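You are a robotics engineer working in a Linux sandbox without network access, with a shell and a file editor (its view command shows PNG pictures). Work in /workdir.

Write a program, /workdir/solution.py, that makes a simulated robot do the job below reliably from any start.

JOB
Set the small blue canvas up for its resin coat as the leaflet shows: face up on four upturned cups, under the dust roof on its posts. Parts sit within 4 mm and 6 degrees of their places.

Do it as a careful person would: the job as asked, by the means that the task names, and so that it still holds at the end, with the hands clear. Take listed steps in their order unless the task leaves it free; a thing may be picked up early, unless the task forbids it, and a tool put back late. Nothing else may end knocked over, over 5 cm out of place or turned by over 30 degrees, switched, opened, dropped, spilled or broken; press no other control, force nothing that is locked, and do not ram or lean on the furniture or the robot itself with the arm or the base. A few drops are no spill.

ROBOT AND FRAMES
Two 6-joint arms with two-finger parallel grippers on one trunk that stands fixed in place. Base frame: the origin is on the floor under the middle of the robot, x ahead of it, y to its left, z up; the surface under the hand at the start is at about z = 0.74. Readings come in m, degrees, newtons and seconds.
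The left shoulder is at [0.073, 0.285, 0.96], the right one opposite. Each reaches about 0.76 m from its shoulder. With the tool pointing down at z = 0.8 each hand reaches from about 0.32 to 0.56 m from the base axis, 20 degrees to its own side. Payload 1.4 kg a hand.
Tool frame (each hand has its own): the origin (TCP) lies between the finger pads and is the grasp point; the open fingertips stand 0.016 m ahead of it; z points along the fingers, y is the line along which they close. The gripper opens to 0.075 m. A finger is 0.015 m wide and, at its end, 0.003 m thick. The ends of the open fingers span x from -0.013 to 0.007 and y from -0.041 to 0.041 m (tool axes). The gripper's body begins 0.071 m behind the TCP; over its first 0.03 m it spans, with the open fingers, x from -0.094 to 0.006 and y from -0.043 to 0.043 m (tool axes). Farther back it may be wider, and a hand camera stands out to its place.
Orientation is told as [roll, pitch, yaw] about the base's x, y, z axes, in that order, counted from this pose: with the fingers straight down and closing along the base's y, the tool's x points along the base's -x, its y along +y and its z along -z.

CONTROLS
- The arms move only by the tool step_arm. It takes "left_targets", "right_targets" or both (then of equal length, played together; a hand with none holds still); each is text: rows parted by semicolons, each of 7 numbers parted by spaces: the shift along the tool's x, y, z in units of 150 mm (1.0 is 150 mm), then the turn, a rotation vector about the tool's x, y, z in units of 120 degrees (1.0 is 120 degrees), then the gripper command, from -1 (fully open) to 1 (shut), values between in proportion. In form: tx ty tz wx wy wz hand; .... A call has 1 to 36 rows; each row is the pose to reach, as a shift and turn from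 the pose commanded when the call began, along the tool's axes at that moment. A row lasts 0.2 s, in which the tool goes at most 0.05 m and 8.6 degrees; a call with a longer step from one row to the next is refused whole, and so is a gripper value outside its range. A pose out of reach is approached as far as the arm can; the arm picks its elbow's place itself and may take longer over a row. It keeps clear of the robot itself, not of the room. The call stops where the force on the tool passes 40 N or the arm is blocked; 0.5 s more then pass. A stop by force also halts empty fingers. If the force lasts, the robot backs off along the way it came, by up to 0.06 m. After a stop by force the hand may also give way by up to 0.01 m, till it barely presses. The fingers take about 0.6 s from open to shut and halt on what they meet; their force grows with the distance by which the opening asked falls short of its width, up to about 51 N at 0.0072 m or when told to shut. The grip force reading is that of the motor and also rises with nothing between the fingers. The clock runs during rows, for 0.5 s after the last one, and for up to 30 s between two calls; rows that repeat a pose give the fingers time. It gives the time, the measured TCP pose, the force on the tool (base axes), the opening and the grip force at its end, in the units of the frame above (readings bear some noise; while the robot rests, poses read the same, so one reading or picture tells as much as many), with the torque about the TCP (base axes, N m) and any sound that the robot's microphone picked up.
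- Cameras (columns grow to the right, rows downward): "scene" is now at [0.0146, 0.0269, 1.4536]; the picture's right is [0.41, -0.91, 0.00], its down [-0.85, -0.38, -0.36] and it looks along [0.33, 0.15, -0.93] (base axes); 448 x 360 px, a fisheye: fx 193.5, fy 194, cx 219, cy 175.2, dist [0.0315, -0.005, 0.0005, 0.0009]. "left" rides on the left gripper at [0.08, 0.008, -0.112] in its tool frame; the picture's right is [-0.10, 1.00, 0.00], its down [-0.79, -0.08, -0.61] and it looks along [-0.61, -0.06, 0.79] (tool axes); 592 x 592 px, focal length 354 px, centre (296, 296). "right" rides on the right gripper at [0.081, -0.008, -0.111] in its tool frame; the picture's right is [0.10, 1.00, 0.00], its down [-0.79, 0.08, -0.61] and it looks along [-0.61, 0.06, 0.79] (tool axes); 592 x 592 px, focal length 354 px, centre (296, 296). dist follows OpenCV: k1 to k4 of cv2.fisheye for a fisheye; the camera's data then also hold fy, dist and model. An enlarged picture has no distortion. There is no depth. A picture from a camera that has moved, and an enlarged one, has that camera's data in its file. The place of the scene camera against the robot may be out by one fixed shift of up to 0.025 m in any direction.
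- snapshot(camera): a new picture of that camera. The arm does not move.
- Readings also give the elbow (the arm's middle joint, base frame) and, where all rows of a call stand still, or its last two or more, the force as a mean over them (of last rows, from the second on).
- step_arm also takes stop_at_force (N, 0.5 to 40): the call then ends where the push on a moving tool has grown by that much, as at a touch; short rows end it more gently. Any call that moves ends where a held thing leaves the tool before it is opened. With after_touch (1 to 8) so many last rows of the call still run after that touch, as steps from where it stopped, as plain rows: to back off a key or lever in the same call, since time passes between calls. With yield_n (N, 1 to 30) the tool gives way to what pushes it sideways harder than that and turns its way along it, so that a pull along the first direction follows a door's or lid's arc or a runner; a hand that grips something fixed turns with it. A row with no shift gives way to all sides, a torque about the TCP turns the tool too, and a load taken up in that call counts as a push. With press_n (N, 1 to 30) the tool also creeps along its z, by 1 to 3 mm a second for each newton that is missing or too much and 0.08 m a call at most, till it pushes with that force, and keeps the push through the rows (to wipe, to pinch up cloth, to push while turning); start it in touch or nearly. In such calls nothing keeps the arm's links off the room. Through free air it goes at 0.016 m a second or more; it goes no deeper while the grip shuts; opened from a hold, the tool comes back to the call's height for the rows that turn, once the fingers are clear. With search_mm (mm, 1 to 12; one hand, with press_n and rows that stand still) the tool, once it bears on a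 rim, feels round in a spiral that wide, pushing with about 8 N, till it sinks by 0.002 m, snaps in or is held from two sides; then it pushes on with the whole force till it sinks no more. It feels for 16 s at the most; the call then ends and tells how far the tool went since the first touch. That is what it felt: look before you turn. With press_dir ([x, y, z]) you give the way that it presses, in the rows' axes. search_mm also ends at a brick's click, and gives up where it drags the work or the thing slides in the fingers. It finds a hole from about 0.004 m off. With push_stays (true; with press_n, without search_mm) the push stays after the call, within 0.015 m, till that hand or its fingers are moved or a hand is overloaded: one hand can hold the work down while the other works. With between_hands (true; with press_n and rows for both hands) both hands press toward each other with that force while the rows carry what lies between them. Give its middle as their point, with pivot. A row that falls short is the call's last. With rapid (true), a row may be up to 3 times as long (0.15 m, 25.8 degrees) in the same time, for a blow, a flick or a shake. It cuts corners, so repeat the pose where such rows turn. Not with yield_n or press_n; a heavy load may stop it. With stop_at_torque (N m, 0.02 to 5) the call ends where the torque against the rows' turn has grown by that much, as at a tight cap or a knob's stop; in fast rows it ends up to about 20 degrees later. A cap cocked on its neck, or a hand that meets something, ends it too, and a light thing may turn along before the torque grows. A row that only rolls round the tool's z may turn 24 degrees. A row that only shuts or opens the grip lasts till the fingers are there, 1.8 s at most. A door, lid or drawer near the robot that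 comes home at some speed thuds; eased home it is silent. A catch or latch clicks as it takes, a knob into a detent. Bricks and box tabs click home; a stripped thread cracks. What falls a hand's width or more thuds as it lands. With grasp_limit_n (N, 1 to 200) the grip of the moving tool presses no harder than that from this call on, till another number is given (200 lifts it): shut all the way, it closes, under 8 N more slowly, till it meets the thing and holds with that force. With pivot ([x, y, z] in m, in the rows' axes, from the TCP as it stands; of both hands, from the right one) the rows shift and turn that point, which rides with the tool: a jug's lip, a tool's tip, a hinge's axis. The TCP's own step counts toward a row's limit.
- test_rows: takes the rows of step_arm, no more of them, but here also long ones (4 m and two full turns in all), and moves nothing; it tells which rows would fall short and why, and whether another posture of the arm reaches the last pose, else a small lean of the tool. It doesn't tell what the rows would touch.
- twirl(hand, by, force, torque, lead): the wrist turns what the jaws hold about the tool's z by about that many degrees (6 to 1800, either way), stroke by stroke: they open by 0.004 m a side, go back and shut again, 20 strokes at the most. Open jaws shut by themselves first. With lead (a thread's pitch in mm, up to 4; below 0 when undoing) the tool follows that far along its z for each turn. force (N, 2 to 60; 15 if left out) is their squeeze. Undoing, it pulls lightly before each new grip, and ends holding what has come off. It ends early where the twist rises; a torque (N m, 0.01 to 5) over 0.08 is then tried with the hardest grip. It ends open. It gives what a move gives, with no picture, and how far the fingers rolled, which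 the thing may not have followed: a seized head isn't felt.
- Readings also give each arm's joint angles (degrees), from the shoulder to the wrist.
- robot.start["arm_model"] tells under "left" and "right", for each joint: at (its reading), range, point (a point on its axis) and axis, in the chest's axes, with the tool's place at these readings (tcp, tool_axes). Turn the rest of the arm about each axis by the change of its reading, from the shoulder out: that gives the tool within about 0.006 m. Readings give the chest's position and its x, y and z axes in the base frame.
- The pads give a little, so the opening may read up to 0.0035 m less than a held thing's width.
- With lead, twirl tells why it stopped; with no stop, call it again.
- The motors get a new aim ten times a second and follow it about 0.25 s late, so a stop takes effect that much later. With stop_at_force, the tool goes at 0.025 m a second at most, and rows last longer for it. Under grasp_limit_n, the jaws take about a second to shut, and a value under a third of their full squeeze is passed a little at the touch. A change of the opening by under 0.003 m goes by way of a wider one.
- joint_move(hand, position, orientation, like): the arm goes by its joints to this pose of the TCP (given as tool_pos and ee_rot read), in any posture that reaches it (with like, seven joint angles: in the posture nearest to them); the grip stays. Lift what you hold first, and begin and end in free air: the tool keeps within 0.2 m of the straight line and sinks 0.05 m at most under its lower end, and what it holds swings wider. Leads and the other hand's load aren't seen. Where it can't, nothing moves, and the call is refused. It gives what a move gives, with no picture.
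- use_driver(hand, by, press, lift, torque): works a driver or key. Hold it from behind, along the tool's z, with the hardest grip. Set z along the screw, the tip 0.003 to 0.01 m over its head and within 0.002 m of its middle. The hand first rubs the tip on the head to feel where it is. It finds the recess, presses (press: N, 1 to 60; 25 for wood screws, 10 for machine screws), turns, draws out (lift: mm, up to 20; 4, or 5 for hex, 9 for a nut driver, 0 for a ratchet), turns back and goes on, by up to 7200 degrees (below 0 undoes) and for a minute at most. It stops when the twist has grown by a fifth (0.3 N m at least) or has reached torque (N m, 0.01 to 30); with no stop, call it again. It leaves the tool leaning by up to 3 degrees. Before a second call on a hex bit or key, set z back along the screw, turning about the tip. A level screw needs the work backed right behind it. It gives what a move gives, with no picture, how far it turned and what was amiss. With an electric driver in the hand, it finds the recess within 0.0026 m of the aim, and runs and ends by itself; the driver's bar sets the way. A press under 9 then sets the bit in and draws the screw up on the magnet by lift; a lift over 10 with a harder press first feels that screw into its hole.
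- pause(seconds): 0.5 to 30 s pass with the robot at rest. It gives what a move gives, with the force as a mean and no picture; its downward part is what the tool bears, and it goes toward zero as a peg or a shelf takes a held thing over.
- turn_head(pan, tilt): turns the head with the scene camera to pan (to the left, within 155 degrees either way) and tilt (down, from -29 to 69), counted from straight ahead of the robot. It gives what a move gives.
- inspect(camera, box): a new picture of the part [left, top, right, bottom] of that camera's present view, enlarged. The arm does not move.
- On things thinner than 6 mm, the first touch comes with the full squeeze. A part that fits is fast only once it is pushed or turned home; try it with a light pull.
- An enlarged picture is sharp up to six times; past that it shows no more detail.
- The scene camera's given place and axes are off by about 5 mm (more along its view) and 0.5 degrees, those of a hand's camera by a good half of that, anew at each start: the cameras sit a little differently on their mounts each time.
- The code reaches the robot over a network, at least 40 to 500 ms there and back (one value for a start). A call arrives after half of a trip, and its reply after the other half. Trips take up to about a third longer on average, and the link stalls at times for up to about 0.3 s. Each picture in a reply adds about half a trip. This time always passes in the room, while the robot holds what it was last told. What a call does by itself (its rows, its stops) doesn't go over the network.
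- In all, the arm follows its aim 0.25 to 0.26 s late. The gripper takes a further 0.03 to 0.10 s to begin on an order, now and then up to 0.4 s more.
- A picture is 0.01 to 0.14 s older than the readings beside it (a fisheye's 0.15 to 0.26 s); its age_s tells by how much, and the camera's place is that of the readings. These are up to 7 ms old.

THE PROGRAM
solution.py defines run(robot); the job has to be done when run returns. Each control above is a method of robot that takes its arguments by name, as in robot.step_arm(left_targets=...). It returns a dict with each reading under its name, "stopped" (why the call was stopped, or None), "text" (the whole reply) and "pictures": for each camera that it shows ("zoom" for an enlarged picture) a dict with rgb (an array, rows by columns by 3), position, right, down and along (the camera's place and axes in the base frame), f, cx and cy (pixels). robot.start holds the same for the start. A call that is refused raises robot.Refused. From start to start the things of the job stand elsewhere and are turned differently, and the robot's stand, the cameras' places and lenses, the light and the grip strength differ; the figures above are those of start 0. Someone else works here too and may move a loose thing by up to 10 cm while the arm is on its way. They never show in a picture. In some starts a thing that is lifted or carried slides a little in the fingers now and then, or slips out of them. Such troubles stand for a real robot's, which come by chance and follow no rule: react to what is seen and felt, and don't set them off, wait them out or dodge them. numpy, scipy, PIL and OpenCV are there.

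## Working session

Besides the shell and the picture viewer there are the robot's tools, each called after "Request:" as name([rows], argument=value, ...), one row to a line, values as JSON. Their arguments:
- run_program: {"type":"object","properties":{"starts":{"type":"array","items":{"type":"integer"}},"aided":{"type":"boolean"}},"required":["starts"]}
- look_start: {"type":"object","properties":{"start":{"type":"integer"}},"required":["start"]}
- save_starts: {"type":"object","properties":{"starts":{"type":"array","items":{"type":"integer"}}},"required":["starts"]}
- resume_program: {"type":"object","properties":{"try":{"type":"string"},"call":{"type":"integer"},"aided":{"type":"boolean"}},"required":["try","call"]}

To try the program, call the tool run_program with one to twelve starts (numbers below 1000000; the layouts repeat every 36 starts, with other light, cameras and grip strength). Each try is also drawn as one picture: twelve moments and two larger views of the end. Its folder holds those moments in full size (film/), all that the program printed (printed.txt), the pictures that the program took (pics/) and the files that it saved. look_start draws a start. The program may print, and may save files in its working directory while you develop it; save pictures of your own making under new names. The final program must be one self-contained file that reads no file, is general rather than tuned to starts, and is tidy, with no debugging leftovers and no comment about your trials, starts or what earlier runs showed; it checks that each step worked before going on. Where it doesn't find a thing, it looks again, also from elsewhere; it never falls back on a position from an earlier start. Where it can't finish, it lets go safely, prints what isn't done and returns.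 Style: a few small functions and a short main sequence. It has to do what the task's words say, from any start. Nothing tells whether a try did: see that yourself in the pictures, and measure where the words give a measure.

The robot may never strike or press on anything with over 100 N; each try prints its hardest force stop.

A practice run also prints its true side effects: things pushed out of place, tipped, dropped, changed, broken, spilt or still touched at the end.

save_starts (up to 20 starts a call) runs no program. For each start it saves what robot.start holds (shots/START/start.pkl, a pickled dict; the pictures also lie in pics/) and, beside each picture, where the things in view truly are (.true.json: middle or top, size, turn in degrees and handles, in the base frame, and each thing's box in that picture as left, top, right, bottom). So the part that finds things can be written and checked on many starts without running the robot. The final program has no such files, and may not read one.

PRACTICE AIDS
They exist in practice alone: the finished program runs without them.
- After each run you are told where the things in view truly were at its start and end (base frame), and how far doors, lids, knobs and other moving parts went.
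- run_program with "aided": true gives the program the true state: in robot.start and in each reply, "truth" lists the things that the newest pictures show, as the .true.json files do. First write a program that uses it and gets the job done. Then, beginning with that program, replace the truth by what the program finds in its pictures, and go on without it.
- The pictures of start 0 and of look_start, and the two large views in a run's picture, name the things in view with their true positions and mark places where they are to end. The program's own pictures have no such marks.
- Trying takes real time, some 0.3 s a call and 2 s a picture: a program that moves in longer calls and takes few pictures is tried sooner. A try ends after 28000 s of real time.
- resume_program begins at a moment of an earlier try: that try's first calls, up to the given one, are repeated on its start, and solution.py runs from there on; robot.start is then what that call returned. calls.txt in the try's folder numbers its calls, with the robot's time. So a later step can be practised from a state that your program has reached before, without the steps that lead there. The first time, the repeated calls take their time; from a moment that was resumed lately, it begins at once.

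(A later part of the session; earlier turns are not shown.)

```bash
cd /workdir && cat src/10_geom.py src/20_vision.py
```

```text
import copy
import itertools

import cv2
import numpy as np
from numpy.linalg import inv, norm
from scipy import ndimage
from scipy.optimize import least_squares
from scipy.spatial.transform import Rotation


class Trouble(Exception):
    """A step did not work as meant."""


# ---------------------------------------------------------------- poses (4 x 4; m, degrees)


def pose(place=(0, 0, 0), axes=np.eye(3)):
    out = np.eye(4)
    out[:3, :3], out[:3, 3] = axes, place
    return out


def shift(x=0, y=0, z=0):
    return pose((x, y, z))


def turn(axis, degrees):
    i, j = {"x": (1, 2), "y": (2, 0), "z": (0, 1)}[axis]
    c, s = np.cos(np.radians(degrees)), np.sin(np.radians(degrees))
    out = np.tile(np.eye(4), np.shape(degrees) + (1, 1))
    out[..., i, i], out[..., i, j], out[..., j, i], out[..., j, j] = c, -s, s, c
    return out


def from_vector(v):
    """The pose of a shift and a rotation vector, six numbers in all."""
    return pose(v[:3], Rotation.from_rotvec(v[3:], degrees=True).as_matrix())


def to_vector(at):
    return np.r_[at[:3, 3], Rotation.from_matrix(at[:3, :3]).as_rotvec(degrees=True)]


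def apply(at, points):
    """Points moved by a pose, or a list of points moved by each of many poses."""
    place = at[:3, 3] if at.ndim == 2 else at[..., None, :3, 3]
    return np.asarray(points) @ np.swapaxes(at[..., :3, :3], -1, -2) + place


def yaw(at):
    return np.degrees(np.arctan2(at[1, 0] - at[0, 1], at[0, 0] + at[1, 1]))


def lean(at):
    return np.degrees(np.arccos(np.clip(at[2, 2], -1, 1)))


def wrap(degrees, period=360):
    return (degrees + period / 2) % period - period / 2


def apart(a, b):
    return norm(a[:2, 3] - b[:2, 3])


def about(frame, spread):
    """A spread of shifts and turns along the axes of a frame, as a spread of the origin's pose."""
    axes = frame[:3, :3]
    return np.block([[axes, np.radians(np.cross(frame[:3, 3], axes.T).T)], [0 * axes, axes]]) * spread

# ---------------------------------------------------------------- fitting outlines to pictures
# An edge point is a row of: place, tangent, outward direction, and the change of
# (brightness, warmth, greenness) on crossing it outward; no change given means any change.


class View:
    """A pinhole picture, its camera's pose and the pixels that the robot does not cover."""

    def __init__(self, picture, at):
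        self.rgb, self.at, self.f = picture["rgb"], at, picture["f"]
        self.centre = np.array([picture["cx"], picture["cy"]]) - .5
        self.smooth = cv2.GaussianBlur(self.rgb.astype(np.float32), (0, 0), .9)
        r, g, b = cv2.split(np.log(self.smooth + 12))
        self.tone = cv2.merge([(r + g + b) / 3, r - b, g - r])
        self.free = np.zeros(r.shape, np.uint8)
        self.free[3:-3, 3:-3] = 1
        self.doubt = np.zeros((6, 0))  # the spread of the tray's pose between this view and the one fitted before

    def pixels(self, points):
        local = apply(inv(self.at), points)
        return self.centre + self.f * local[..., :2] / np.maximum(local[..., 2:], .005)

    def cover(self, points):
        hull = cv2.convexHull(self.pixels(points).astype(np.int32))
        cv2.fillConvexPoly(self.free, hull, 0)

    def changed_since(self, earlier):
        """A copy in which all is covered that looks as it did in an earlier view."""
        view, change = copy.copy(self), cv2.blur(self.tone - earlier.tone, (3, 3))
        changed = norm(change - np.median(change, (0, 1)), axis=2) > .12
        view.free = self.free & cv2.dilate(np.uint8(changed), np.ones((21, 21)))
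        return view


def sample(image, pixels):
    return cv2.remap(image, np.float32(pixels), None, cv2.INTER_LINEAR, borderMode=cv2.BORDER_REPLICATE)


def crossings(view, edges, at, reach):
    """Along each visible point's normal: edge strength, the point's motion with the pose, and colour."""
    points, axes = apply(at, edges[:, :3]), at[:3, :3]
    seen = sample(view.free, view.pixels(points)[None])[0] > 0 if len(points) else []
    if np.sum(seen) < 8:
        return np.zeros((0, 2 * reach + 1)), np.zeros((0, 6)), np.zeros((0, 2 * reach + 5, 3))
    edges, points = edges[seen], points[seen]
    pixels = view.pixels(points)
    rates = np.stack([view.pixels(points + 1e-5 * axis) - pixels for axis in axes.T], 1) / 1e-5
    normal = np.einsum("na,nap->np", edges[:, 3:6], rates)[:, ::-1] * [1, -1]
    pull = np.einsum("nap,np->na", rates, normal)
    scale = (np.sign(np.sum(pull * edges[:, 6:9], 1)) / (norm(normal, axis=1) + 1e-9))[:, None]
    normal, pull = normal * scale, pull * scale
    across = pixels[:, None] + normal[:, None] * np.arange(-reach - 2, reach + 3)[:, None]
    tones = sample(view.tone, across)
    change, expected = tones[:, 4:] - tones[:, :-4], edges[:, 9:]
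    size = np.sum(expected ** 2, 1)[:, None]
    strength = np.where(size > 0, np.einsum("nkc,nc->nk", change, expected) / (size + 1e-9),
                        norm(change, axis=2) / .15)
    return strength, np.c_[pull, np.radians(np.cross(edges[:, :3], pull))], sample(view.smooth, across)


def search(view, edges, at, spread):
    """The move within spread (a 6 x n root of a covariance) that lays most points on edges."""
    rates = crossings(view, edges, at, 1)[1]
    mean, cov = np.zeros(spread.shape[1]), np.eye(spread.shape[1]) * 1.5
    if not len(rates):
        return mean
    rates = rates @ spread
    reach = int(np.clip(3.5 * np.quantile(norm(rates, axis=1), .9), 8, 160))
    strength = np.maximum(crossings(view, edges, at, reach)[0], 0)
    strength /= np.maximum(ndimage.maximum_filter1d(strength, 11), 1)
    draws = np.random.default_rng(0).standard_normal((3000, len(mean)))
    for _ in range(9):
        moves = mean + draws @ np.linalg.cholesky(cov).T
        offsets = moves @ rates.T
        width = max(1., .3 * np.median(offsets.std(0)))
        soft = ndimage.gaussian_filter1d(ndimage.maximum_filter1d(strength, int(2 * width) | 1), width / 2)
        soft[:, [0, -1]] = 0
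        index = np.clip(np.rint(offsets).astype(int) + reach, 0, 2 * reach)
        score = soft[np.arange(len(rates)), index].mean(1) - .004 * np.sum(moves ** 2, 1)
        best = moves[np.argsort(-score)[:60]]
        mean, cov = best.mean(0), np.atleast_2d(np.cov(best.T)) + .1 * cov
    return best[0]


def nearest_edges(strength, colours, reach):
    """Per point: the offset of the likeliest edge in pixels, and its strength up to 1."""
    left, mid, right = strength[:, :-2], strength[:, 1:-1], strength[:, 2:]
    peak = np.where((mid >= left) & (mid >= right) & (mid > .25), np.minimum(mid, 1), 0)
    offset, rows = np.arange(1 - reach, reach), np.arange(len(peak))
    best = np.argmax(peak * np.exp(-(offset / reach) ** 2 * 2), 1)
    steps = [colours[rows, best + i + 3] - colours[rows, best + i + 1] for i in range(3)]
    left, mid, right = (np.sum(step * steps[1], 1) for step in steps)
    fine = np.clip((right - left) / np.maximum(2 * (2 * mid - left - right), 1e-6), -1.2, 1.2)
    return np.where(peak[rows, best] > 0, offset[best] + fine, reach), peak[rows, best]


class Fit:
    """A shape fitted to a view: its pose, that pose's spread, the share of its edges found here and before."""

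    def __init__(self, view, shape, guess, spread, before=None):
        spread = np.diag(spread) if np.ndim(spread) == 1 else spread
        move = search(view, shape((inv(guess) @ view.at)[:3, 3]), guess, spread)
        for reach in (9, 6, 4, 3, 3):
            at = guess @ from_vector(spread @ move)
            strength, rates, colours = crossings(view, shape((inv(at) @ view.at)[:3, 3]), at, reach)
            offset, weight = nearest_edges(strength, colours, reach)
            rates = rates @ spread
            wanted = offset + rates @ move
            for _ in range(4):
                trust = weight / (1 + ((wanted - rates @ move) / (reach / 3)) ** 2) ** 2
                information = rates.T * trust @ rates + np.eye(len(move))
                move = np.linalg.solve(information, rates.T @ (trust * wanted))
        self.at = guess @ from_vector(spread @ move)
        self.spread = spread @ inv(np.linalg.cholesky(information)).T
        self.count = np.sum((weight > 0) & (abs(wanted - rates @ move) < 1.5)) + (before.count if before else 0)
        self.visible = len(weight) + (before.visible if before else 0)
        self.stray = move @ move + (before.stray if before else 0)
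        self.share, self.hidden = self.count / max(self.visible, 20), self.visible < 20

    def merit(self):
        return self.share - 5 / (self.count + 1)


def edge_maps(view, change, warmth, blur):
    """For 16 directions: where an edge of that kind, with that warmth inside it, is near."""
    maps = []
    for angle in np.arange(16) * np.pi / 8:
        outer, inner = (cv2.warpAffine(view.tone, np.array([[1, 0, -d * np.cos(angle)], [0, 1, -d * np.sin(angle)]]),
                                       view.free.shape[::-1], borderMode=cv2.BORDER_REPLICATE) for d in (1.5, -1.5))
        step = outer - inner
        strength = step @ change / (change @ change) if any(change) else norm(step, axis=2) / .15
        maps.append(strength * (warmth[0] < inner[..., 1]) * (inner[..., 1] < warmth[1]) * view.free)
    maps = np.float32(np.clip(maps, 0, 1) * (maps > .9 * np.max(maps, 0)))
    return np.array([cv2.blur(cv2.dilate(m, np.ones((blur, blur))), (3, 3)) for m in maps])


def candidates(view, shape, warmth, places, turns, count):
    """The likeliest poses of a shape among a grid of places and a list of turns."""
    maps, best, best_turn = {}, np.zeros(places.shape[:2]), np.zeros(places.shape[:2], int)
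    for (k, turned), strip in itertools.product(enumerate(turns), np.array_split(range(len(places)), 4)):
        edges = shape(apply(inv(turned), view.at[:3, 3] - places[strip].mean((0, 1))))
        edges = edges[np.linspace(0, len(edges) - 1, 56).astype(int)]
        points = places[strip][:, :, None] + apply(turned, edges[:, :3])
        pixels = view.pixels(points)
        along, out = (view.pixels(points + .001 * edges[:, i:i + 3] @ turned[:3, :3].T) - pixels for i in (3, 6))
        flip = np.sign(along[..., 1] * out[..., 0] - along[..., 0] * out[..., 1])
        sector = np.rint(np.arctan2(-along[..., 0] * flip, along[..., 1] * flip) * 8 / np.pi).astype(int) % 16
        u, v = np.moveaxis(np.clip(pixels + .5, 0, np.array(view.free.shape[::-1]) - 1).astype(int), -1, 0)
        score = 0
        for i, change in enumerate(edges[:, 9:]):
            if tuple(change) not in maps:
                maps[tuple(change)] = edge_maps(view, change, warmth, 7)
            score = score + maps[tuple(change)][sector[..., i], v[..., i], u[..., i]]
        best_turn[strip] = np.where(score > best[strip], k, best_turn[strip])
        best[strip] = np.maximum(score, best[strip])
    poses = []
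    for _ in range(count):
        i, j = np.unravel_index(best.argmax(), best.shape)
        poses.append(pose(places[i, j]) @ turns[best_turn[i, j]])
        best[norm(places - places[i, j], axis=2) < .03] = 0
    return poses
```

```bash
cd /workdir && cat src/30_shapes.py src/40_kin.py
```

```text
# ---------------------------------------------------------------- the parts' shapes
# A part's frame lies in the middle of its foot, z upward.

WARMER, COLDER, BRIGHTER, DARKER, REDDER, ANY = np.array(
    [[0, .25, 0], [0, -.2, 0], [.2, 0, 0], [-.1, 0, 0], [0, 0, -.3], [0, 0, 0]])


def ring(radius, z, change, half=(0, 0), centre=(0, 0), gap=.004):
    """Edge points of a level circle or, with half sides, of a rounded rectangle."""
    count = int(np.clip(1.6 * radius / gap, 0 if any(half) else 6, 12))
    rows = []
    for k, (sx, sy) in enumerate([(1, 1), (-1, 1), (-1, -1), (1, -1)]):
        corner, following = np.multiply(half, (sx, sy)), np.multiply(half, (-sy, sx))
        steps = int(norm(following - corner) / gap + .1)
        rows += [[*corner, k + (i + .5) / count] for i in range(count)]
        rows += [[*(corner + (following - corner) * (i + .5) / steps), k + 1] for i in range(steps)]
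    x, y, quarter = np.array(rows).T
    c, s, o = np.cos(quarter * np.pi / 2), np.sin(quarter * np.pi / 2), np.zeros(len(x))
    return np.c_[centre[0] + x + radius * c, centre[1] + y + radius * s, o + z,
                 -s, c, o, c, s, o, np.tile(change, (len(x), 1))]


def outline(eye, profile, change, sides=0, ends=(True, True), **where):
    """Silhouette, seen from eye, of the convex solid through rings that are given as (radius, z)."""
    widest = max(profile)[0]
    base = ring(widest, 0, change, **where)
    rings = [base[:, :3] + base[:, 6:9] * (radius - widest) + [0, 0, z] for radius, z in profile]
    facing = [np.sum(np.cross(base[:, 3:6], upper - lower) * (eye - lower), 1) > 0
              for lower, upper in zip(rings, rings[1:])]
    facing = [eye[2] < profile[0][1]] + facing + [eye[2] > profile[-1][1]]
    parts = [np.c_[points, base[:, 3:]][below != above] for points, below, above in zip(rings, facing, facing[1:])]
    parts = parts[not ends[0]:len(parts) - (not ends[1])]
    if sides:
        low, high = max(zip(profile, profile[1:]), key=lambda pair: pair[1][1] - pair[0][1])
        middle = np.r_[where.get("centre", (0, 0)), low[1]]
        slope, away = (high[0] - low[0]) / (high[1] - low[1]), eye - middle
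        cosine = (low[0] + slope * away[2]) / (norm(away[:2]) + 1e-9)
        for sign in (1, -1) if abs(cosine) < 1 else ():
            angle = np.arctan2(away[1], away[0]) + sign * np.arccos(cosine)
            out = np.array([np.cos(angle), np.sin(angle), 0])
            up = out * slope + [0, 0, 1]
            parts.append([np.r_[middle + out * low[0] + up * (high[1] - low[1]) * (i + .5) / sides,
                                up, out, change] for i in range(sides)])
    return np.vstack(parts)


CORNERS = np.array([(1, 1), (-1, 1), (-1, -1), (1, -1)])
PADS, SOCKETS = CORNERS * .05, CORNERS * (.105, .085)
SLOTS = [(0, y) for y in (-.066, -.022, .022, .066)]
TABLE, FLOOR, SOCKET_DEPTH, SOCKET_TOP, BLOCK_TOP = .74, .004, .022, .026, .035
CUP_HEIGHT, CANVAS_HALF, CANVAS_THICK, POST_LENGTH, SKIRT = .045, .075, .018, .12, .02
LEAFLET_FACE = shift(y=-.094) @ turn("x", 62)
FINGER = np.array([[7.3, 1.9, 13.2], [7.1, 6.6, -12.6], [6.9, 23, -51.2],
                   [-5.1, .3, 16.5], [-18.4, .3, 1.8], [-28.2, .3, -14]]) / 1000


def tray_edges(eye):
    return np.vstack([outline(eye, [(.0117, FLOOR), (.0117, .014)], WARMER, half=(.113, .093))]
                     + [ring(.00635, SOCKET_TOP, BRIGHTER, centre=c) for c in SOCKETS]
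                     + [ring(.01155, SOCKET_TOP, DARKER, centre=c) for c in SOCKETS]
                     + [ring(.0202, .008, DARKER, centre=c) for c in PADS])


def cup_edges(eye):
    return outline(eye, [(.0255, 0), (.0189, CUP_HEIGHT)], WARMER, sides=6, gap=.003)


def canvas_edges(eye):
    return np.vstack([outline(eye, [(.002, .0005), (.002, .0175)], change, half=(.073, .073), gap=gap)
                      for change, gap in [(WARMER, .004), (ANY, .006)]])


def post_edges(eye):
    profile = [(.004, 0), (.006, .0025), (.006, .1175), (.004, POST_LENGTH)]
    edges = np.vstack([outline(eye, profile, change, sides=24, gap=.0012) for change in (COLDER, ANY)])
    if norm(eye - [0, 0, POST_LENGTH]) < .13:  # in the fingers little of its top end shows, and that in shadow
        top = edges[:, 2] > .117
        edges[top, 9:] = 2 * BRIGHTER
        edges = np.repeat(edges, 1 + 2 * top, 0)
    return edges


def holder_edges(eye):
    return np.vstack([ring(.001, .026, DARKER, half=(.021, .085))]
                     + [ring(.0068, .026, BRIGHTER, centre=c) for c in SLOTS])


def full_holder_edges(eye):
    return np.vstack([ring(.001, .026, ANY, half=(.021, .085))] + [
        outline(eye, [(.006, .026), (.006, .122)], ANY, sides=16, ends=(False, True), centre=c) for c in SLOTS])


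def roof_edges(eye):
    knob = [outline(eye, [(.0142, .04), (.0142, .051)], REDDER, sides=3, ends=(False, True), gap=.001),
            outline(eye, [(.0135, .022), (.0135, .03)], REDDER, ends=(True, False), gap=.001)]
    return np.vstack(knob + [outline(eye, [(.0063, 0), (.0063, .0215)], change, half=(.113, .093), gap=gap)
                             for change, gap in [(WARMER, .012), (ANY, .005)]])


def leaflet_edges(_):
    edges = ring(.001, 0, DARKER * 1.5, half=(.209, .147), centre=(0, .148), gap=.008)
    axes = LEAFLET_FACE[:3, :3].T
    return np.c_[apply(LEAFLET_FACE, edges[:, :3]), edges[:, 3:6] @ axes, edges[:, 6:9] @ axes, edges[:, 9:]]


def finger_edges(width):
    rows = []
    for side in (1, -1):
        p = (FINGER + [0, width / 2, 0]) * [1, side, 1]
        rows += [np.r_[p[0] - [0, side * .001, 0], 0, 1, 0, 1, 0, 1, .3, 0, 0]] * 3
        rows += [np.r_[p[i] + (p[i + 1] - p[i]) * t, p[i + 1] - p[i], 0, side * out, 0, .3, 0, 0]
                 for i, out in [(0, 1), (1, 1), (3, -1), (4, -1)] for t in np.linspace(.08, .92, 12)]
    return np.array(rows)


def face_of(view, at, half):
    """The pattern in the plane of the canvas's face, by millimetres, up to half of them each way."""
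    x, y = np.mgrid[-half:half + 1, -half:half + 1] / 1000
    pixels = view.pixels(apply(at, np.stack([x, y, 0 * x + CANVAS_THICK], -1)))
    tone = sample(view.tone, pixels)
    return (tone - cv2.blur(tone, (15, 15))) * sample(view.free, pixels)[..., None]


def by_painting(view, painting, at, reach=30):
    """The canvas's pose, shifted to where its painting shows, and how well that matches, up to 1."""
    seen = face_of(view, at, len(painting) // 2 + reach)
    match = np.max([cv2.matchTemplate(seen, np.rot90(painting, k), cv2.TM_CCOEFF_NORMED) for k in range(4)], 0)
    return at @ shift(*(np.array(np.unravel_index(match.argmax(), match.shape)) - reach) / 1000), match.max()


def solid(half_x, half_y, low, high, rounding=0, at=np.eye(4)):
    """An upright box with rounded corners: its middle's pose, half sizes and corner radius."""
    return at @ shift(z=(low + high) / 2), np.array([half_x, half_y, (high - low) / 2]), rounding


def rod(radius, low, high, centre=(0, 0)):
    return solid(radius, radius, low, high, radius, shift(*centre))


def distance(points, solids):
    """Each point's distance from the nearest solid, negative inside."""
    flat = np.float32(np.reshape(points, (-1, 3)).T)
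    least = np.ones_like(flat[0])
    for at, half, rounding in solids:
        back, core = np.float32(inv(at)), np.float32(half - [rounding, rounding, 0])
        x, y, z = abs(back[:3, :3] @ flat + back[:3, 3:]) - core[:, None]
        least = np.minimum(least, beyond(beyond(x, y) - np.float32(rounding), z))
    return least.reshape(np.shape(points)[:-1])


def beyond(a, b):
    """The signed distance from a corner, given those from its two sides."""
    return np.sqrt(np.maximum(a, 0) ** 2 + np.maximum(b, 0) ** 2) + np.minimum(np.maximum(a, b), 0)


# name: edges, solids, turn that leaves it looking the same, range of its colour's warmth
KINDS = {
    "tray": (tray_edges, [solid(.125, .105, 0, .014, .012)] + [rod(.012, 0, SOCKET_TOP, c) for c in SOCKETS],
             180, (-.3, .6)),
    "cup": (cup_edges, [rod(.0255, 0, .015), rod(.0235, .015, .03), rod(.021, .03, CUP_HEIGHT)], 0, (-2, -.1)),
    "canvas": (canvas_edges, [solid(CANVAS_HALF, CANVAS_HALF, 0, CANVAS_THICK)], 90, (-3, .5)),
    "block": (None, [solid(.05, .05, 0, BLOCK_TOP)], 90, None),
    "holder": (holder_edges, [solid(.022, .086, 0, .026)], 180, (.35, 1.2)),
    "full holder": (full_holder_edges, [solid(.022, .086, 0, .026)], 180, (.35, 1.2)),
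    "post": (post_edges, [rod(.006, 0, POST_LENGTH)], 0, (.5, 1.3)),
    "roof": (roof_edges, [solid(.119, .099, 0, .022), rod(.014, .022, .052)], 180, (-.3, .65)),
    "leaflet": (leaflet_edges, [solid(.21, .149, -.06, 0, at=LEAFLET_FACE @ shift(y=.149)),
                                solid(.2, .085, 0, .03)], 360, (-.3, .6)),
}


class Part:
    """A thing on the table, with its pose as last seen."""

    def __init__(self, name, at=None):
        self.name, self.at = name, at
        self.home = at  # where it was found
        self.place = self.stop = None  # where it belongs and where it is taken next, in the tray's frame
        self.touched = self.lost = self.done = False
        self.tries = 0
        self.painting = None  # the canvas's face as first seen
        self.edges, self.body, self.period, self.warmth = KINDS[name]

    def solids(self, at=None):
        return [((self.at if at is None else at) @ own, half, rounding) for own, half, rounding in self.body]

    def corners(self, at=None):
        signs = np.array(list(itertools.product((1, -1), repeat=3)))
        return np.vstack([apply(own, signs * half) for own, half, _ in self.solids(at)])

    def shell(self):
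        """Points spread over its body, in its own frame."""
        points = []
        for own, half, rounding in self.body:
            grid = np.array(list(itertools.product(*[np.linspace(-h, h, int(h / .012) + 2) for h in half])))
            if rounding == half[0]:
                grid[:, :2] /= np.maximum(norm(grid[:, :2], axis=1, keepdims=True) / rounding, 1)
            points.append(apply(own, grid[(grid[:, 2] < half[2]) | (half[2] > .02)]))
        return np.vstack(points)

    def unhidden(self, at, others):
        """Its shape at that pose, less the edge points that other parts hide."""
        solids = [s for other in others if other is not self for s in other.solids()]

        def shape(eye):
            edges = self.edges(eye)
            rays = eye - edges[:, :3]
            steps = np.arange(.004, .2, .004)[:, None, None] * rays / norm(rays, axis=1)[:, None]
            return edges[distance(apply(at, edges[:, :3] + steps), solids).min(0) > .001]
        return shape


    def fit(self, view, at, spread, others, before=None):
        """Fits it near that pose; the canvas also by its painting, as its outline may be taken for the tray's."""
        fit = Fit(view, self.unhidden(at, others), at, spread, before)
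        if self.painting is not None:
            at, match = by_painting(view, self.painting, fit.at)
            fit = Fit(view, self.unhidden(at, others), at, [.001, .001, 0, 0, 0, 1])
            fit.share += match / 3
        return fit

# ---------------------------------------------------------------- the arms' geometry

SIDES = {"left": 1, "right": -1}
DOWN = turn("y", 180)
LIMITS = np.array([[-140, -84, 24, -84, -80, -114], [140, 114, 171, 84, 80, 114]])
FULL_OPEN = .075
PINCH = shift(-.003, 0, .008)  # the middle of the pads' ends, in the tool's frame
# Balls (x, y, z, radius in mm) that stand for one shut finger, a wedge, and for the rest of the hand.
FINGER_BALLS = np.array([[x, thick - r, z, r] for z, back, thick, r, count in
                         [(10, -10, 4, 7, 2), (-3, -22, 6, 7, 2), (-18, -36, 10, 8, 3), (-35, -55, 17, 9, 3),
                          (-55, -97, 24, 8, 6), (-66, -97, 24, 7, 5)]
                         for x in np.linspace(9 - r, back + r, count)]) / 1000
HAND_BALLS = np.array([[x, y, -85, 16] for x in (-10, -44, -80) for y in (-30, 0, 30)]
                      + [[-44, 0, z, 33] for z in (-115, -145, -170)]
                      + [[-85, 0, -112, 18], [87, 0, -121, 24], [52, 0, -120, 12], [20, 0, -120, 12]]) / 1000
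# Convex pieces (mm) that cover half of the shut hand in its own camera's picture.
HAND_MASK = [[(9, -1, 15), (9, 4, 15), (-5, -1, 18), (-19, -1, 3), (-29, -1, -14), (9, 9, -13), (9, -1, -13)],
             [(9, 9, -12), (9, -1, -12), (-29, -1, -12), (-55, -1, -60), (9, -1, -70), (9, 26, -50), (9, 32, -70)],
             [(8, -45, -64.5), (8, 32, -64.5), (-20, 45, -100), (-20, 30, -140), (-20, -45, -140)]]


def links(side, q):
    """Poses of the shoulder, elbow, two wrist links and tool for (many sets of) joint angles."""
    q = np.moveaxis(q, -1, 0)
    shoulder = shift(.06, .3 * SIDES[side], .96) @ turn("z", q[0]) @ shift(.02) @ turn("y", q[1])
    elbow = shoulder @ shift(z=.264) @ turn("y", q[2] - 90)
    upper_wrist = elbow @ shift(.245, 0, .06) @ turn("y", q[3] - 90)
    wrist = upper_wrist @ shift(z=-.074) @ turn("x", q[4])
    return shoulder, elbow, upper_wrist, wrist, wrist @ turn("z", q[5]) @ shift(-.044, 0, -.1663) @ DOWN


def joint_angles(side, tool):
    """Joint angles for (many) tool poses; beyond reach the elbow's falls under its limit."""
    x, y, z = np.moveaxis((tool @ [.044, 0, .1663, -1])[..., :3] * -1 - [.06, .3 * SIDES[side], .96], -1, 0)
    swing = np.arctan2(y, x)
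    m = turn("z", -np.degrees(swing)) @ tool @ DOWN
    pitch = np.arctan2(m[..., 0, 2], m[..., 2, 2])
    out, up = np.hypot(x, y) - .02 + .074 * np.sin(pitch), z + .074 * np.cos(pitch)
    span, a, b = np.hypot(out, up), .264, np.hypot(.245, .06)
    lift = np.arctan2(out, up) - np.arccos(np.clip((a * a + span ** 2 - b * b) / (2 * a * span), -1, 1))
    bend = (np.arccos(np.clip((span ** 2 - a * a - b * b) / (2 * a * b), -1, 1)) + np.arctan2(.06, .245)
            - 5 * np.maximum(span - a - b, 0))
    return np.degrees(np.stack([swing, lift, bend, pitch + np.pi - lift - bend,
                                -np.arcsin(np.clip(m[..., 1, 2], -1, 1)),
                                np.arctan2(m[..., 1, 0], m[..., 1, 1])], -1))


def arm_balls(frames, opening):
    """Centres and radii of the balls that stand for an arm."""
    shoulder, elbow, upper_wrist, _, tool = frames
    finger = FINGER_BALLS + [0, opening / 2, 0, 0]
    sets = [(tool, np.vstack([finger, finger * [1, -1, 1, 1], HAND_BALLS])),
            (upper_wrist, np.array([[0, 0, 0, .042], [.065, 0, -.074, .036], [.05, 0, -.03, .03]])),
            (elbow, np.array([[0, 0, 0, .05]] + [[x, 0, .06, .035] for x in (.06, .11, .16, .2)])),
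            (shoulder, np.array([[0, 0, z, .036] for z in (.1, .15, .2)]))]
    return (np.concatenate([apply(at, balls[:, :3]) for at, balls in sets], -2),
            np.concatenate([balls[:, 3] for _, balls in sets]))


def line(start, end, count):
    """That many poses on the straight way from start to end, the end included."""
    move = to_vector(inv(start) @ end)
    return np.array([start @ from_vector(move * (i + 1) / count) for i in range(count)])
```

```bash
cd /workdir && cat src/50_arm.py src/60_bench.py
```

```text
# ---------------------------------------------------------------- moving an arm

# A fading shake of the joints' aims, about as wide as their friction, lets them settle.
SHAKE = np.array([.7, 1.8, -1.8, 1.3, .95, .95])
ROOM = [solid(1, 1.5, 0, TABLE, at=shift(1.1)), solid(.14, .41, 0, .84), rod(.06, 0, 1.6)]
# The space round the robot's body that its controller keeps the arms out of.
BODY = [solid(.168, .44, 0, .868)] + [rod(.06, 0, .973, (.06, .3 * side)) for side in SIDES.values()]


def camera_pose(picture):
    u, _, v = np.linalg.svd(np.array([picture["right"], picture["down"], picture["along"]]).T)
    return pose(picture["position"], u @ v)


class Arm:
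    """One arm. Its poses are true ones, in the frame in which the head camera maps the table."""

    def __init__(self, bench, side):
        self.bench, self.side = bench, side
        self.error = np.zeros(9)  # the joints' offsets and the shoulder's shift
        self.local = pose()  # what the last look adds to these errors, near where it was taken
        self.aim = self.joints()  # the joint angles last ordered
        self.aim_sure = self.calibrated = False
        self.opening = FULL_OPEN
        self.held = None  # the part in the fingers
        self.source = None  # the tool's pose where that was picked up
        self.taken = self.hold = None  # its pose in the tool's frame, as picked up and as last seen
        self.lens = bench.now["pictures"][side]
        mount = inv(self.reading()) @ camera_pose(self.lens)
        fingers = Fit(View(self.lens, mount), lambda _: finger_edges(self.width()), pose(), [.004] * 3 + [.05] * 3)
        self.mount = inv(fingers.at) @ mount if fingers.share > .5 else mount
        self.rest = np.array([75 * SIDES[side], -2, 100, 74, 0, 0])

    def reading(self):
        axes = Rotation.from_euler("xyz", self.bench.now[self.side + "_ee_rot"], degrees=True).as_matrix()
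        return pose(self.bench.now[self.side + "_tool_pos"], axes) @ DOWN

    def width(self):
        return self.bench.now[self.side + "_grip_width"]

    def joints(self):
        return joint_angles(self.side, self.reading())

    def frames(self, q):
        base = self.local @ pose(self.error[6:])
        return [base @ at for at in links(self.side, q + self.error[:6])]

    def tool(self):
        return self.frames(self.joints())[-1]

    def aimed(self):
        return self.frames(self.aim)[-1]

    def lead(self):
        """The move by which the aim is ahead of the tool, as under a load."""
        return self.aimed() @ inv(self.tool())

    def sag(self):
        """The shift from the aim down to a loaded tool."""
        return shift(z=-1.3 * max((self.aimed() - self.tool())[2, 3], 0) * bool(self.held))

    def solve(self, tool):
        return joint_angles(self.side, inv(self.local @ pose(self.error[6:])) @ tool) - self.error[:6]

    def learn(self, sightings):
        """Fits the arm's errors to pairs of joint readings and true tool poses."""
        def misfit(error):
            gaps = [to_vector(inv(true) @ pose(error[6:]) @ links(self.side, q + error[:6])[-1])
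                    / ([.0017] * 3 + [.3] * 3) for q, true in sightings]
            return np.concatenate(gaps + [error / [.5, .7, .7, 3, 2.5, 5, .02, .02, .005]])
        self.error = least_squares(misfit, self.error, x_scale=[1] * 6 + [.005] * 3, loss="soft_l1", f_scale=2).x

    def slack(self, q):
        """Degrees left to the nearest joint limit, or their like left to the robot's body."""
        true = q + self.error[:6] - np.clip(self.error[:6], -3, 3)
        joints = np.minimum(np.minimum(q, true) - LIMITS[0], LIMITS[1] - np.maximum(q, true)).min(-1)
        centres, radii = arm_balls(links(self.side, q), FULL_OPEN)
        return np.minimum(joints, 1000 * ((distance(centres, BODY) - radii).min(-1) - .004))

    def check_reach(self, q):
        if self.slack(q) < -3.5:
            raise Trouble(f"the {self.side} arm cannot reach there")

    def clearance(self, q, solids, opening, berth=0):
        """The arm's least distance from some solids, with a wider berth for all but the fingers."""
        centres, radii = arm_balls(self.frames(q), opening)
        return (distance(centres, solids) - radii - berth * (radii > .01)).min(-1)

    def obstacles(self, *but):
        other = self.bench.arms["left" if self.side == "right" else "right"]
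        centres, radii = arm_balls(other.frames(other.joints()), FULL_OPEN)
        low, high = (centres - radii[:, None]).min(0), (centres + radii[:, None]).max(0)
        return (ROOM + [(pose((low + high) / 2), (high - low) / 2, 0)]
                + [s for part in self.bench.parts if part not in (self.held, *but) for s in part.solids()])

    def strain(self, tools, opening, part, margin=1):
        """How awkward each tool pose is: near a joint's limit, near an obstacle, the wrist bent."""
        q = self.solve(tools)
        possible = np.all((q > LIMITS[0] - 5) & (q < LIMITS[1] + 5), -1)
        q, strain = q[possible], np.full(possible.shape, 1e3)
        tight = np.maximum(0, 1 - self.slack(q) / (14 * margin))
        room = self.clearance(q, self.obstacles(part), opening, .016 * (margin - .5))
        near = np.maximum(0, 1 - room / (.012 * margin))
        straight = np.maximum(0, 80 - q[:, 2]) / 20
        strain[possible] = 10 * tight ** 2 + 10 * near ** 2 + straight ** 2 + norm(q[:, 4:] / [70, 110], axis=1) ** 2
        return strain

    def play(self, path, openings=None, **options):
        """Sends a list of joint angles as rows of tool poses."""
        openings = np.broadcast_to(self.opening if openings is None else openings, len(path))
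        for first in range(0, len(path), 36):
            back = inv(links(self.side, self.aim)[-1])
            chunk = slice(first, first + 36)
            rows = [np.r_[to_vector(back @ at) / ([.15] * 3 + [120] * 3), np.clip(1 - 2 * gap / FULL_OPEN, -1, 1)]
                    for at, gap in zip(links(self.side, np.array(path[chunk]))[-1], openings[chunk])]
            text = "; ".join(" ".join(f"{value:.6f}" for value in row) for row in rows)
            reply = self.bench.call("step_arm", **{self.side + "_targets": text}, **options)
            self.aim, self.opening = path[chunk][-1], openings[chunk][-1]
            if self.held:
                self.held.at = self.tool() @ self.hold
            if reply["stopped"] or "out of reach" in reply["text"]:
                self.aim, self.aim_sure = self.joints(), False
                raise Trouble(f"the {self.side} arm stopped: {reply['stopped'] or 'out of reach'}")

    def jump(self, q):
        """Goes by the robot's own joint move, after which the aim is known exactly."""
        at = links(self.side, q)[-1]
        angles = Rotation.from_matrix((at @ DOWN)[:3, :3]).as_euler("xyz", degrees=True)
        reply = self.bench.call("joint_move", hand=self.side, position=at[:3, 3].tolist(),
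                                orientation=angles.tolist())
        self.aim_sure = not reply["stopped"] and abs(self.joints() - q).max() < 5
        self.aim = q if self.aim_sure else self.joints()

    def glide(self, target, pace=.008, settle=14, opening=None):
        """Moves the tool straight to a pose, or through poses, by pace a row, and lets it settle."""
        poses = target
        if np.ndim(target) == 2:
            start = self.aimed()
            move = to_vector(inv(start) @ target)
            poses = line(start, target, int(max(norm(move[:3]) / pace, norm(move[3:]) / 3)) + 1)
        path = self.solve(poses)
        self.check_reach(path[-1])
        fade = np.r_[np.full(len(path), .8), np.linspace(1, 0, settle)] * bool(settle)
        path = np.vstack([path] + [path[-1]] * settle)
        if opening is not None:
            opening = np.pad(np.broadcast_to(opening, len(poses)), (0, settle), "edge")
        self.play(path + np.outer(fade * (-1) ** np.arange(len(path)), SHAKE), opening)
        if settle and norm((self.aimed() - self.tool())[:3, 3]) > (.05 if self.held else .03):
            raise Trouble(f"the {self.side} hand has met something")

    def step(self, way, pace=.003, settle=16):
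        self.glide(shift(*way) @ self.aimed(), pace, settle)

    def route(self, goal):
        """A bowed way in joint space that keeps the arm and its load clear of everything."""
        self.check_reach(goal)
        t = np.linspace(0, 1, 25)[:, None]
        straight, bows = self.aim + (goal - self.aim) * t, np.sin(np.pi * t * [1, 2, 3])
        solids, rng = self.obstacles(), np.random.default_rng(0)
        least_slack = np.minimum(1, (self.slack(straight[[0, -1]]) + 20 * np.c_[t, 1 - t]).min(1))
        if self.held:
            load, sag = apply(self.hold, self.held.shell()), self.sag()

        def costs(paths):
            frames = self.frames(paths)
            centres, radii = arm_balls(frames, self.width())
            room = (distance(centres, solids) - radii).min(-1)
            tipping = 0
            if self.held:
                room = np.minimum(room, distance(apply(sag @ frames[-1], load), solids).min(-1))
                tipping = (1 - (frames[-1] @ self.hold)[..., 2, 2]).mean(-1)
            way = np.pad(np.cumsum(norm(np.diff(frames[-1][..., :3, 3], axis=-2), axis=-1), -1), ((0, 0), (1, 0)))
            wanted = np.minimum(.03, np.minimum(room[:, :1] + .4 * way, room[:, -1:] + .4 * (way[:, -1:] - way)))
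            short = np.maximum(wanted - room, 0)
            over = np.maximum(least_slack - self.slack(paths), 0)
            return (way[:, -1] + norm(np.diff(paths, axis=-2), axis=-1).sum(-1) / 400 + 3 * tipping
                    + 30 * short.max(-1) + 60 * short.mean(-1) + .4 * over.max(-1)), short.max(-1)

        best, spread = np.zeros((3, 6)), np.outer([1, .5, .35], [6, 16, 16, 16, 6, 6])
        for attempt in range(30):
            tries = np.concatenate([[best], best + rng.standard_normal((50, 3, 6)) * spread * rng.random((50, 1, 1))])
            cost, short = costs(straight + bows @ tries)
            best, spread = tries[cost.argmin()], spread * .93
            if attempt >= 5 and short[cost.argmin()] < .004:
                break
        if short[cost.argmin()] > .022:
            raise Trouble(f"the {self.side} arm finds no clear way")
        return straight + bows @ best

    def travel(self, goal, opening=None):
        """Goes through free air to a tool pose or to joint angles, starting and ending gently."""
        self.local = pose()
        if not self.aim_sure:
            self.jump(self.joints())
        path = self.route(self.solve(inv(self.sag()) @ goal) if goal.ndim == 2 else goal)
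        tools = links(self.side, path)[-1]
        moves = np.array([to_vector(step) for step in inv(tools[:-1]) @ tools[1:]])
        effort = np.r_[0, np.cumsum(np.max([norm(moves[:, :3], axis=1) / .04, norm(moves[:, 3:], axis=1) / 7.5,
                                            abs(np.diff(path, axis=0)).max(1) / 10], 0) + 1e-6)]
        count = int(effort[-1]) + 4
        speed = np.minimum(np.minimum(np.arange(count), np.arange(count)[::-1]) + 1, 4)
        marks = np.cumsum(speed) / speed.sum() * effort[-1]
        self.play(np.array([np.interp(marks, effort, joint) for joint in path.T]).T, opening)

    def park(self):
        if abs(self.aim - self.rest).max() > 3:
            self.travel(self.rest)

    def grip(self, opening, force=200, rows=4):
        self.play([self.aim] * rows, opening, grasp_limit_n=force)

    def look(self, points=None):
        """A picture from the hand, enlarged round these points if any are given, with the hand itself masked."""
        tool, bench = self.tool(), self.bench
        if points is None:
            picture = bench.call("snapshot", camera=self.side)["pictures"][self.side]
        else:
            picture = bench.enlarge(self.side, View(self.lens, tool @ self.mount).pixels(points))
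        view = View(picture, tool @ self.mount)
        for block, side in itertools.product(HAND_MASK, (1, -1)):
            view.cover(apply(tool, (np.array(block) / 1000 + [0, self.width() / 2, 0]) * [1, side, 1]))
        return view

    def register(self, part, metres=.004, degrees=.5, needed=True, points=None):
        """Looks at a mapped part and sets the hand's pose, which may be out by that much, right by it."""
        view = self.look(points)
        spread = about(inv(part.at) @ pose(view.at[:3, 3]), [metres, metres, .6 * metres] + [degrees] * 3)
        fit = part.fit(view, part.at, spread, self.bench.parts)
        if fit.share > .5:
            self.local, spread = part.at @ inv(fit.at) @ self.local, fit.spread
        elif needed:
            raise Trouble(f"the {part.name} is not where it was")
        view.at = self.tool() @ self.mount
        return view, spread

    def calibrate(self):
        """Looks at the tray from several sides to learn how the true pose differs from the readings."""
        tray, sightings, self.error = self.bench.the("tray"), [], np.zeros(9)
        around, tilt, roll = np.random.default_rng(0).uniform([-120, -20, -25], [120, 30, 25], (600, 3)).T
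        choices = self.solve(pose(tray.at[:3, 3]) @ turn("z", around) @ turn("y", -tilt) @ turn("x", roll)
                             @ DOWN @ pose(-apply(self.mount, [0, -.07, .29])))
        choices = choices[(self.slack(choices) > 15) & (self.clearance(choices, self.obstacles(), FULL_OPEN) > .07)]
        if len(choices) < 4:  # the tray is out of this arm's reach
            return
        novelty = -abs(choices[:, 4:]).sum(1)
        for _ in range(4):
            q = choices[novelty.argmax()]
            novelty = np.minimum(novelty if sightings else np.inf, norm((choices - q) * [1, 1, 1, 1, 1, .5], axis=1))
            self.travel(q)
            self.register(tray, *((.008, 2) if sightings else (.016, 4)))
            sightings.append((self.joints(), self.tool()))
            self.learn(sightings)
        self.park()
        if apart(self.bench.refit(tray).at, tray.at) > .002:
            raise Trouble("the tray has been moved")
        self.calibrated = True

# ---------------------------------------------------------------- the table as the head camera sees it

NEARBY, ON_TABLE, ROUGHLY = np.outer([1, 3, 8], [.002, .002, 0, 0, 0, 1])
ASKEW, LEANING = [.006, .006, .002, 4, 4, 4], [.001, .001, 0, 2.5, 2.5, 0]
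GRID = np.stack(np.meshgrid(np.arange(.17, .8, .008), np.arange(-.8, .56, .008), TABLE), -1)[:, :, 0]
STANDING = {"canvas": shift(z=BLOCK_TOP), "post": shift(z=FLOOR)}
COVERS = {"cup": ["roof", "canvas"], "canvas": ["roof"], "post": ["roof"]}
FALLEN = {"cup": [shift(-.02, 0, .0255) @ turn("y", 98), shift(z=CUP_HEIGHT) @ DOWN],
          "post": [shift(-.06, 0, .008) @ turn("y", 90)]}


class Bench:
    """The robot, its latest readings and a map of the parts."""

    def __init__(self, robot):
        self.robot, self.now, self.parts = robot, robot.start, []
        self.arms = {side: Arm(self, side) for side in SIDES}
        self.fisheye = self.head = self.first = None  # the head camera's lens, pose and first overview

    def call(self, control, **arguments):
        try:
            reply = getattr(self.robot, control)(**arguments)
        except self.robot.Refused as refusal:
            raise Trouble(f"{control} was refused: {refusal}") from None
        if "left_tool_pos" in reply:
            self.now = reply
        return reply

    def all(self, name):
        return [part for part in self.parts if part.name == name]

    def the(self, name):
        return self.all(name)[0]

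    def carrier(self, part):
        return next((arm for arm in self.arms.values() if arm.held is part), None)

    def base(self, part):
        """The tray or the holder, if the part has been stood in it, else the part itself."""
        if part.name in ("cup", "canvas", "post", "roof") and lean(part.at) < 20 and not self.carrier(part):
            for base in self.all("tray") + self.all("holder") * (part.name == "post"):
                if distance([*part.at[:2, 3], TABLE + FLOOR], base.solids()) < 0:
                    return base
        return part

    def slots(self):
        return [self.the("holder").at @ shift(*slot, FLOOR) for slot in SLOTS]

    def face(self, pan, tilt):
        self.call("turn_head", pan=pan, tilt=tilt)
        self.call("pause", seconds=1)
        self.fisheye = self.call("snapshot", camera="scene")["pictures"]["scene"]
        self.head = camera_pose(self.fisheye)

    def enlarge(self, camera, pixels):
        size = np.array(self.robot.start["pictures"][camera]["rgb"].shape[1::-1])
        low, high = np.clip(pixels.min(0), 0, size), np.clip(pixels.max(0), 0, size)
        half = np.minimum(np.maximum((high - low) * .55 + 4, size[1] / 11), size / 2)
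        middle = np.clip((low + high) / 2, half, size - half)
        box = np.r_[middle - half, middle + half].astype(int).tolist()
        return self.call("inspect", camera=camera, box=box)["pictures"]["zoom"]

    def picture(self, points):
        lens, local = self.fisheye, apply(inv(self.head), points)
        radius = norm(local[:, :2], axis=1, keepdims=True)
        angle = np.arctan2(radius, local[:, 2:])
        bent = angle * (1 + sum(k * angle ** (2 * i + 2) for i, k in enumerate(lens["dist"])))
        return self.enlarge("scene", [lens["cx"], lens["cy"]] + local[:, :2] / radius * bent * [lens["f"], lens["fy"]])

    def view(self, picture):
        view = View(picture, self.head)
        for arm in self.arms.values():
            centres, radii = arm_balls(arm.frames(arm.joints()), arm.width())
            rim = ring(1, 0, ANY, gap=.3)[:, :3] @ self.head[:3, :3].T
            for centre, radius in zip(centres, radii):
                view.cover(centre + rim * (1.15 * radius + .003))
        return view

    def look(self, points):
        """An enlarged picture of these points from the head, with the arms masked."""
        return self.view(self.picture(points))

    def overview(self):
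        """The whole table with the arms out of the way, joined from enlarged pictures."""
        for arm in self.arms.values():
            arm.park()
        whole = {"rgb": np.zeros((560, 1240, 3), np.uint8), "f": 540, "cx": 620, "cy": 280}
        for y in (-.62, .38, .05, -.28):
            tile = self.picture([(x, y + d, TABLE) for x in (.2, .8) for d in (-.2, .2)])
            scale = whole["f"] / tile["f"]
            place = [whole[c] - .5 - scale * (tile[c] - .5) for c in ("cx", "cy")]
            cv2.warpAffine(np.ascontiguousarray(tile["rgb"], np.uint8), np.c_[np.eye(2) * scale, place], (1240, 560),
                           whole["rgb"], borderMode=cv2.BORDER_TRANSPARENT)
        return self.view(whole)

    def fit(self, view, part, guess, spread=ON_TABLE):
        """Fits a part near a guess; the spread is along the table's axes, about its foot or, lying, its middle."""
        middle = pose(part.corners(pose()).mean(0) * (lean(guess) > 20), guess[:3, :3].T)
        return part.fit(view, guess, about(middle, spread), self.parts)

    def refit(self, part, guess=None, spread=ON_TABLE):
        """Fits a part near where it is expected, in an enlarged picture."""
        guess = part.at if guess is None else guess
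        room = np.vstack([part.corners(shift(*corner * spread[0]) @ guess) for corner in CORNERS])
        return self.fit(self.look(room), part, guess, spread)

    def seek(self, view, part, stance=pose(), turns=None):
        """The likeliest poses of a part anywhere on the table, the best first."""
        turns = turn("z", np.arange(0, part.period or 1, 6.) if turns is None else turns)
        guesses = candidates(view, part.edges, part.warmth, GRID, turns @ stance, 10)
        return sorted((self.fit(view, part, at) for at in guesses), key=lambda fit: -fit.count * fit.share)

    def add(self, name, at):
        part = Part(name, at)
        fit = self.refit(part)
        part.at, part.lost = fit.at, fit.share < .45
        self.parts.append(part)
        return part

    def survey(self, pan, tilt):
        """Maps all parts, after setting the head camera's pose right by the tray, which lies level."""
        self.face(pan, tilt)
        self.parts = []
        view, tray = self.overview(), Part("tray")
        seen = self.refit(tray, self.seek(view, tray)[0].at, [.015, .015, .015, .5, .5, 2]).at
        level = shift(*seen[:2, 3], TABLE) @ turn("z", yaw(seen))
        self.head = view.at = level @ inv(seen) @ self.head
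        self.first = view
        self.add("tray", level)
        canvas = self.add("canvas", self.seek(view, Part("canvas"), STANDING["canvas"])[0].at)
        canvas.painting = face_of(self.look(canvas.corners()), canvas.at, 70)
        self.add("roof", self.seek(view, Part("roof"))[0].at)
        holder = Part("holder", self.seek(view, Part("full holder"))[0].at)
        self.parts += [holder, Part("block", canvas.at @ inv(STANDING["canvas"]))]
        self.parts += [Part("post", slot) for slot in sorted(self.slots(), key=lambda slot: apart(slot, pose()))]
        self.settle_on(holder, [self.refit(holder)], .5)
        for fit in self.seek(view, Part("cup"))[:4]:
            self.add("cup", fit.at)
        leaflets = self.seek(view, Part("leaflet"), turns=np.arange(-114, -62, 4))
        self.parts.append(Part("leaflet", leaflets[0].at))

    def resting(self, part, at):
        """That pose set level: as high as the part's place if it is near that, else as high as it first stood."""
        place = part.home if part.place is None else self.the("tray").at @ part.place
        return shift(*at[:2, 3], (place if apart(at, place) < .06 else part.home)[2, 3]) @ turn("z", yaw(at))

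    def guesses(self, view, part):
        """Where in a view, apart from others of its kind, a part may stand or have fallen, each with its spread."""
        for other in self.all(part.name):
            if other is not part and not other.lost:
                view.cover(np.vstack([other.corners(shift(*corner * .003) @ other.at) for corner in CORNERS]))
        upright = self.seek(view, part, STANDING.get(part.name, pose()))[:2]
        found = [(self.resting(part, fit.at), ON_TABLE) for fit in upright]
        view.cover(self.the("leaflet").corners()[:8])
        for stance in FALLEN.get(part.name, []):
            found += [(fit.at, ASKEW) for fit in self.seek(view, part, stance, turns=np.arange(0, 360, 8))[:2]]
        return found

    def settle_on(self, part, fits, enough):
        """Takes the best of some fits as a part's pose, if it is good enough; what stands in it goes along."""
        best = max(fits, key=Fit.merit, default=None)
        part.touched = part.lost = best is None or best.share < enough
        if not part.lost:
            turned = yaw(inv(part.at) @ best.at)
            at = best.at @ turn("z", wrap(turned, part.period or 360) - turned)
            for rider in [other for other in self.parts if other is not part and self.base(other) is part]:
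                rider.at = at @ inv(part.at) @ rider.at
                rider.touched |= part.name == "holder"
            part.at = at
        return not part.lost

    def relocate(self, view, part):
        """Looks for a part round where it was and, unless it is plainly there, all over the table."""
        if part.name == "post" and self.base(part).name == "holder":  # it can lean in its loose hole
            slot = min(self.slots(), key=lambda slot: apart(slot, part.at))
            if self.settle_on(part, [self.refit(part, slot, LEANING)], .6):
                return
        if lean(part.at) < 45:
            part.at = self.resting(part, part.at)
        near = max((self.refit(part, spread=spread) for spread in (ON_TABLE, ROUGHLY)), key=Fit.merit)
        self.settle_on(part, [near], .5)
        if not self.seated(part, .02 if part.period else .005) and near.share < .8:
            far = [self.refit(part, *guess) for guess in self.guesses(view.changed_since(self.first), part)]
            self.settle_on(part, [near] + [fit for fit in far if fit.share > near.share + .2], .6)

    def update(self):
        """Looks at every part again, more closely at the canvas and at what was touched or seems to have moved."""
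        view = self.overview()
        for part in self.parts:
            if part.name not in ("block", "leaflet") and not self.carrier(part):
                fit = self.fit(view, part, part.at, NEARBY)
                still = fit.hidden or (fit.share > .5 and apart(fit.at, part.at) < .002 and part.name != "canvas")
                if part.touched or part.lost or not (still or (self.seated(part, .01) and self.cover(part))):
                    self.relocate(view, part)

    def scout(self, part):
        """Looks for a part that the head does not see, with the hands' cameras from above."""
        for arm, swing in itertools.product(self.arms.values(), (-30, 30)):
            arm.travel(np.r_[swing, arm.rest[1:]], FULL_OPEN)
            view = arm.look()
            arm.park()
            if self.settle_on(part, [self.fit(view, part, *guess) for guess in self.guesses(view, part)], .8):
                return
        raise Trouble(f"the {part.name} is not to be found")

    def goal(self, part):
        return self.the("tray").at @ part.stop

    def cover(self, part):
        """The topmost part in the tray that lies over this one's place."""
        covers = [self.the(name) for name in COVERS.get(part.name, []) if not self.carrier(self.the(name))]
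        return next((cover for cover in covers if apart(cover.at, self.the("tray").at) < .12), None)

    def seated(self, part, tolerance):
        """Whether a part lies level at its place, to so many metres and as many degrees as millimetres."""
        if part.place is None or part.lost or self.carrier(part):
            return False
        off = inv(self.the("tray").at @ part.place) @ part.at
        return lean(off) < 5 and max(norm(off[:3, 3]), abs(wrap(yaw(off), part.period or 1)) / 1000) < tolerance
```

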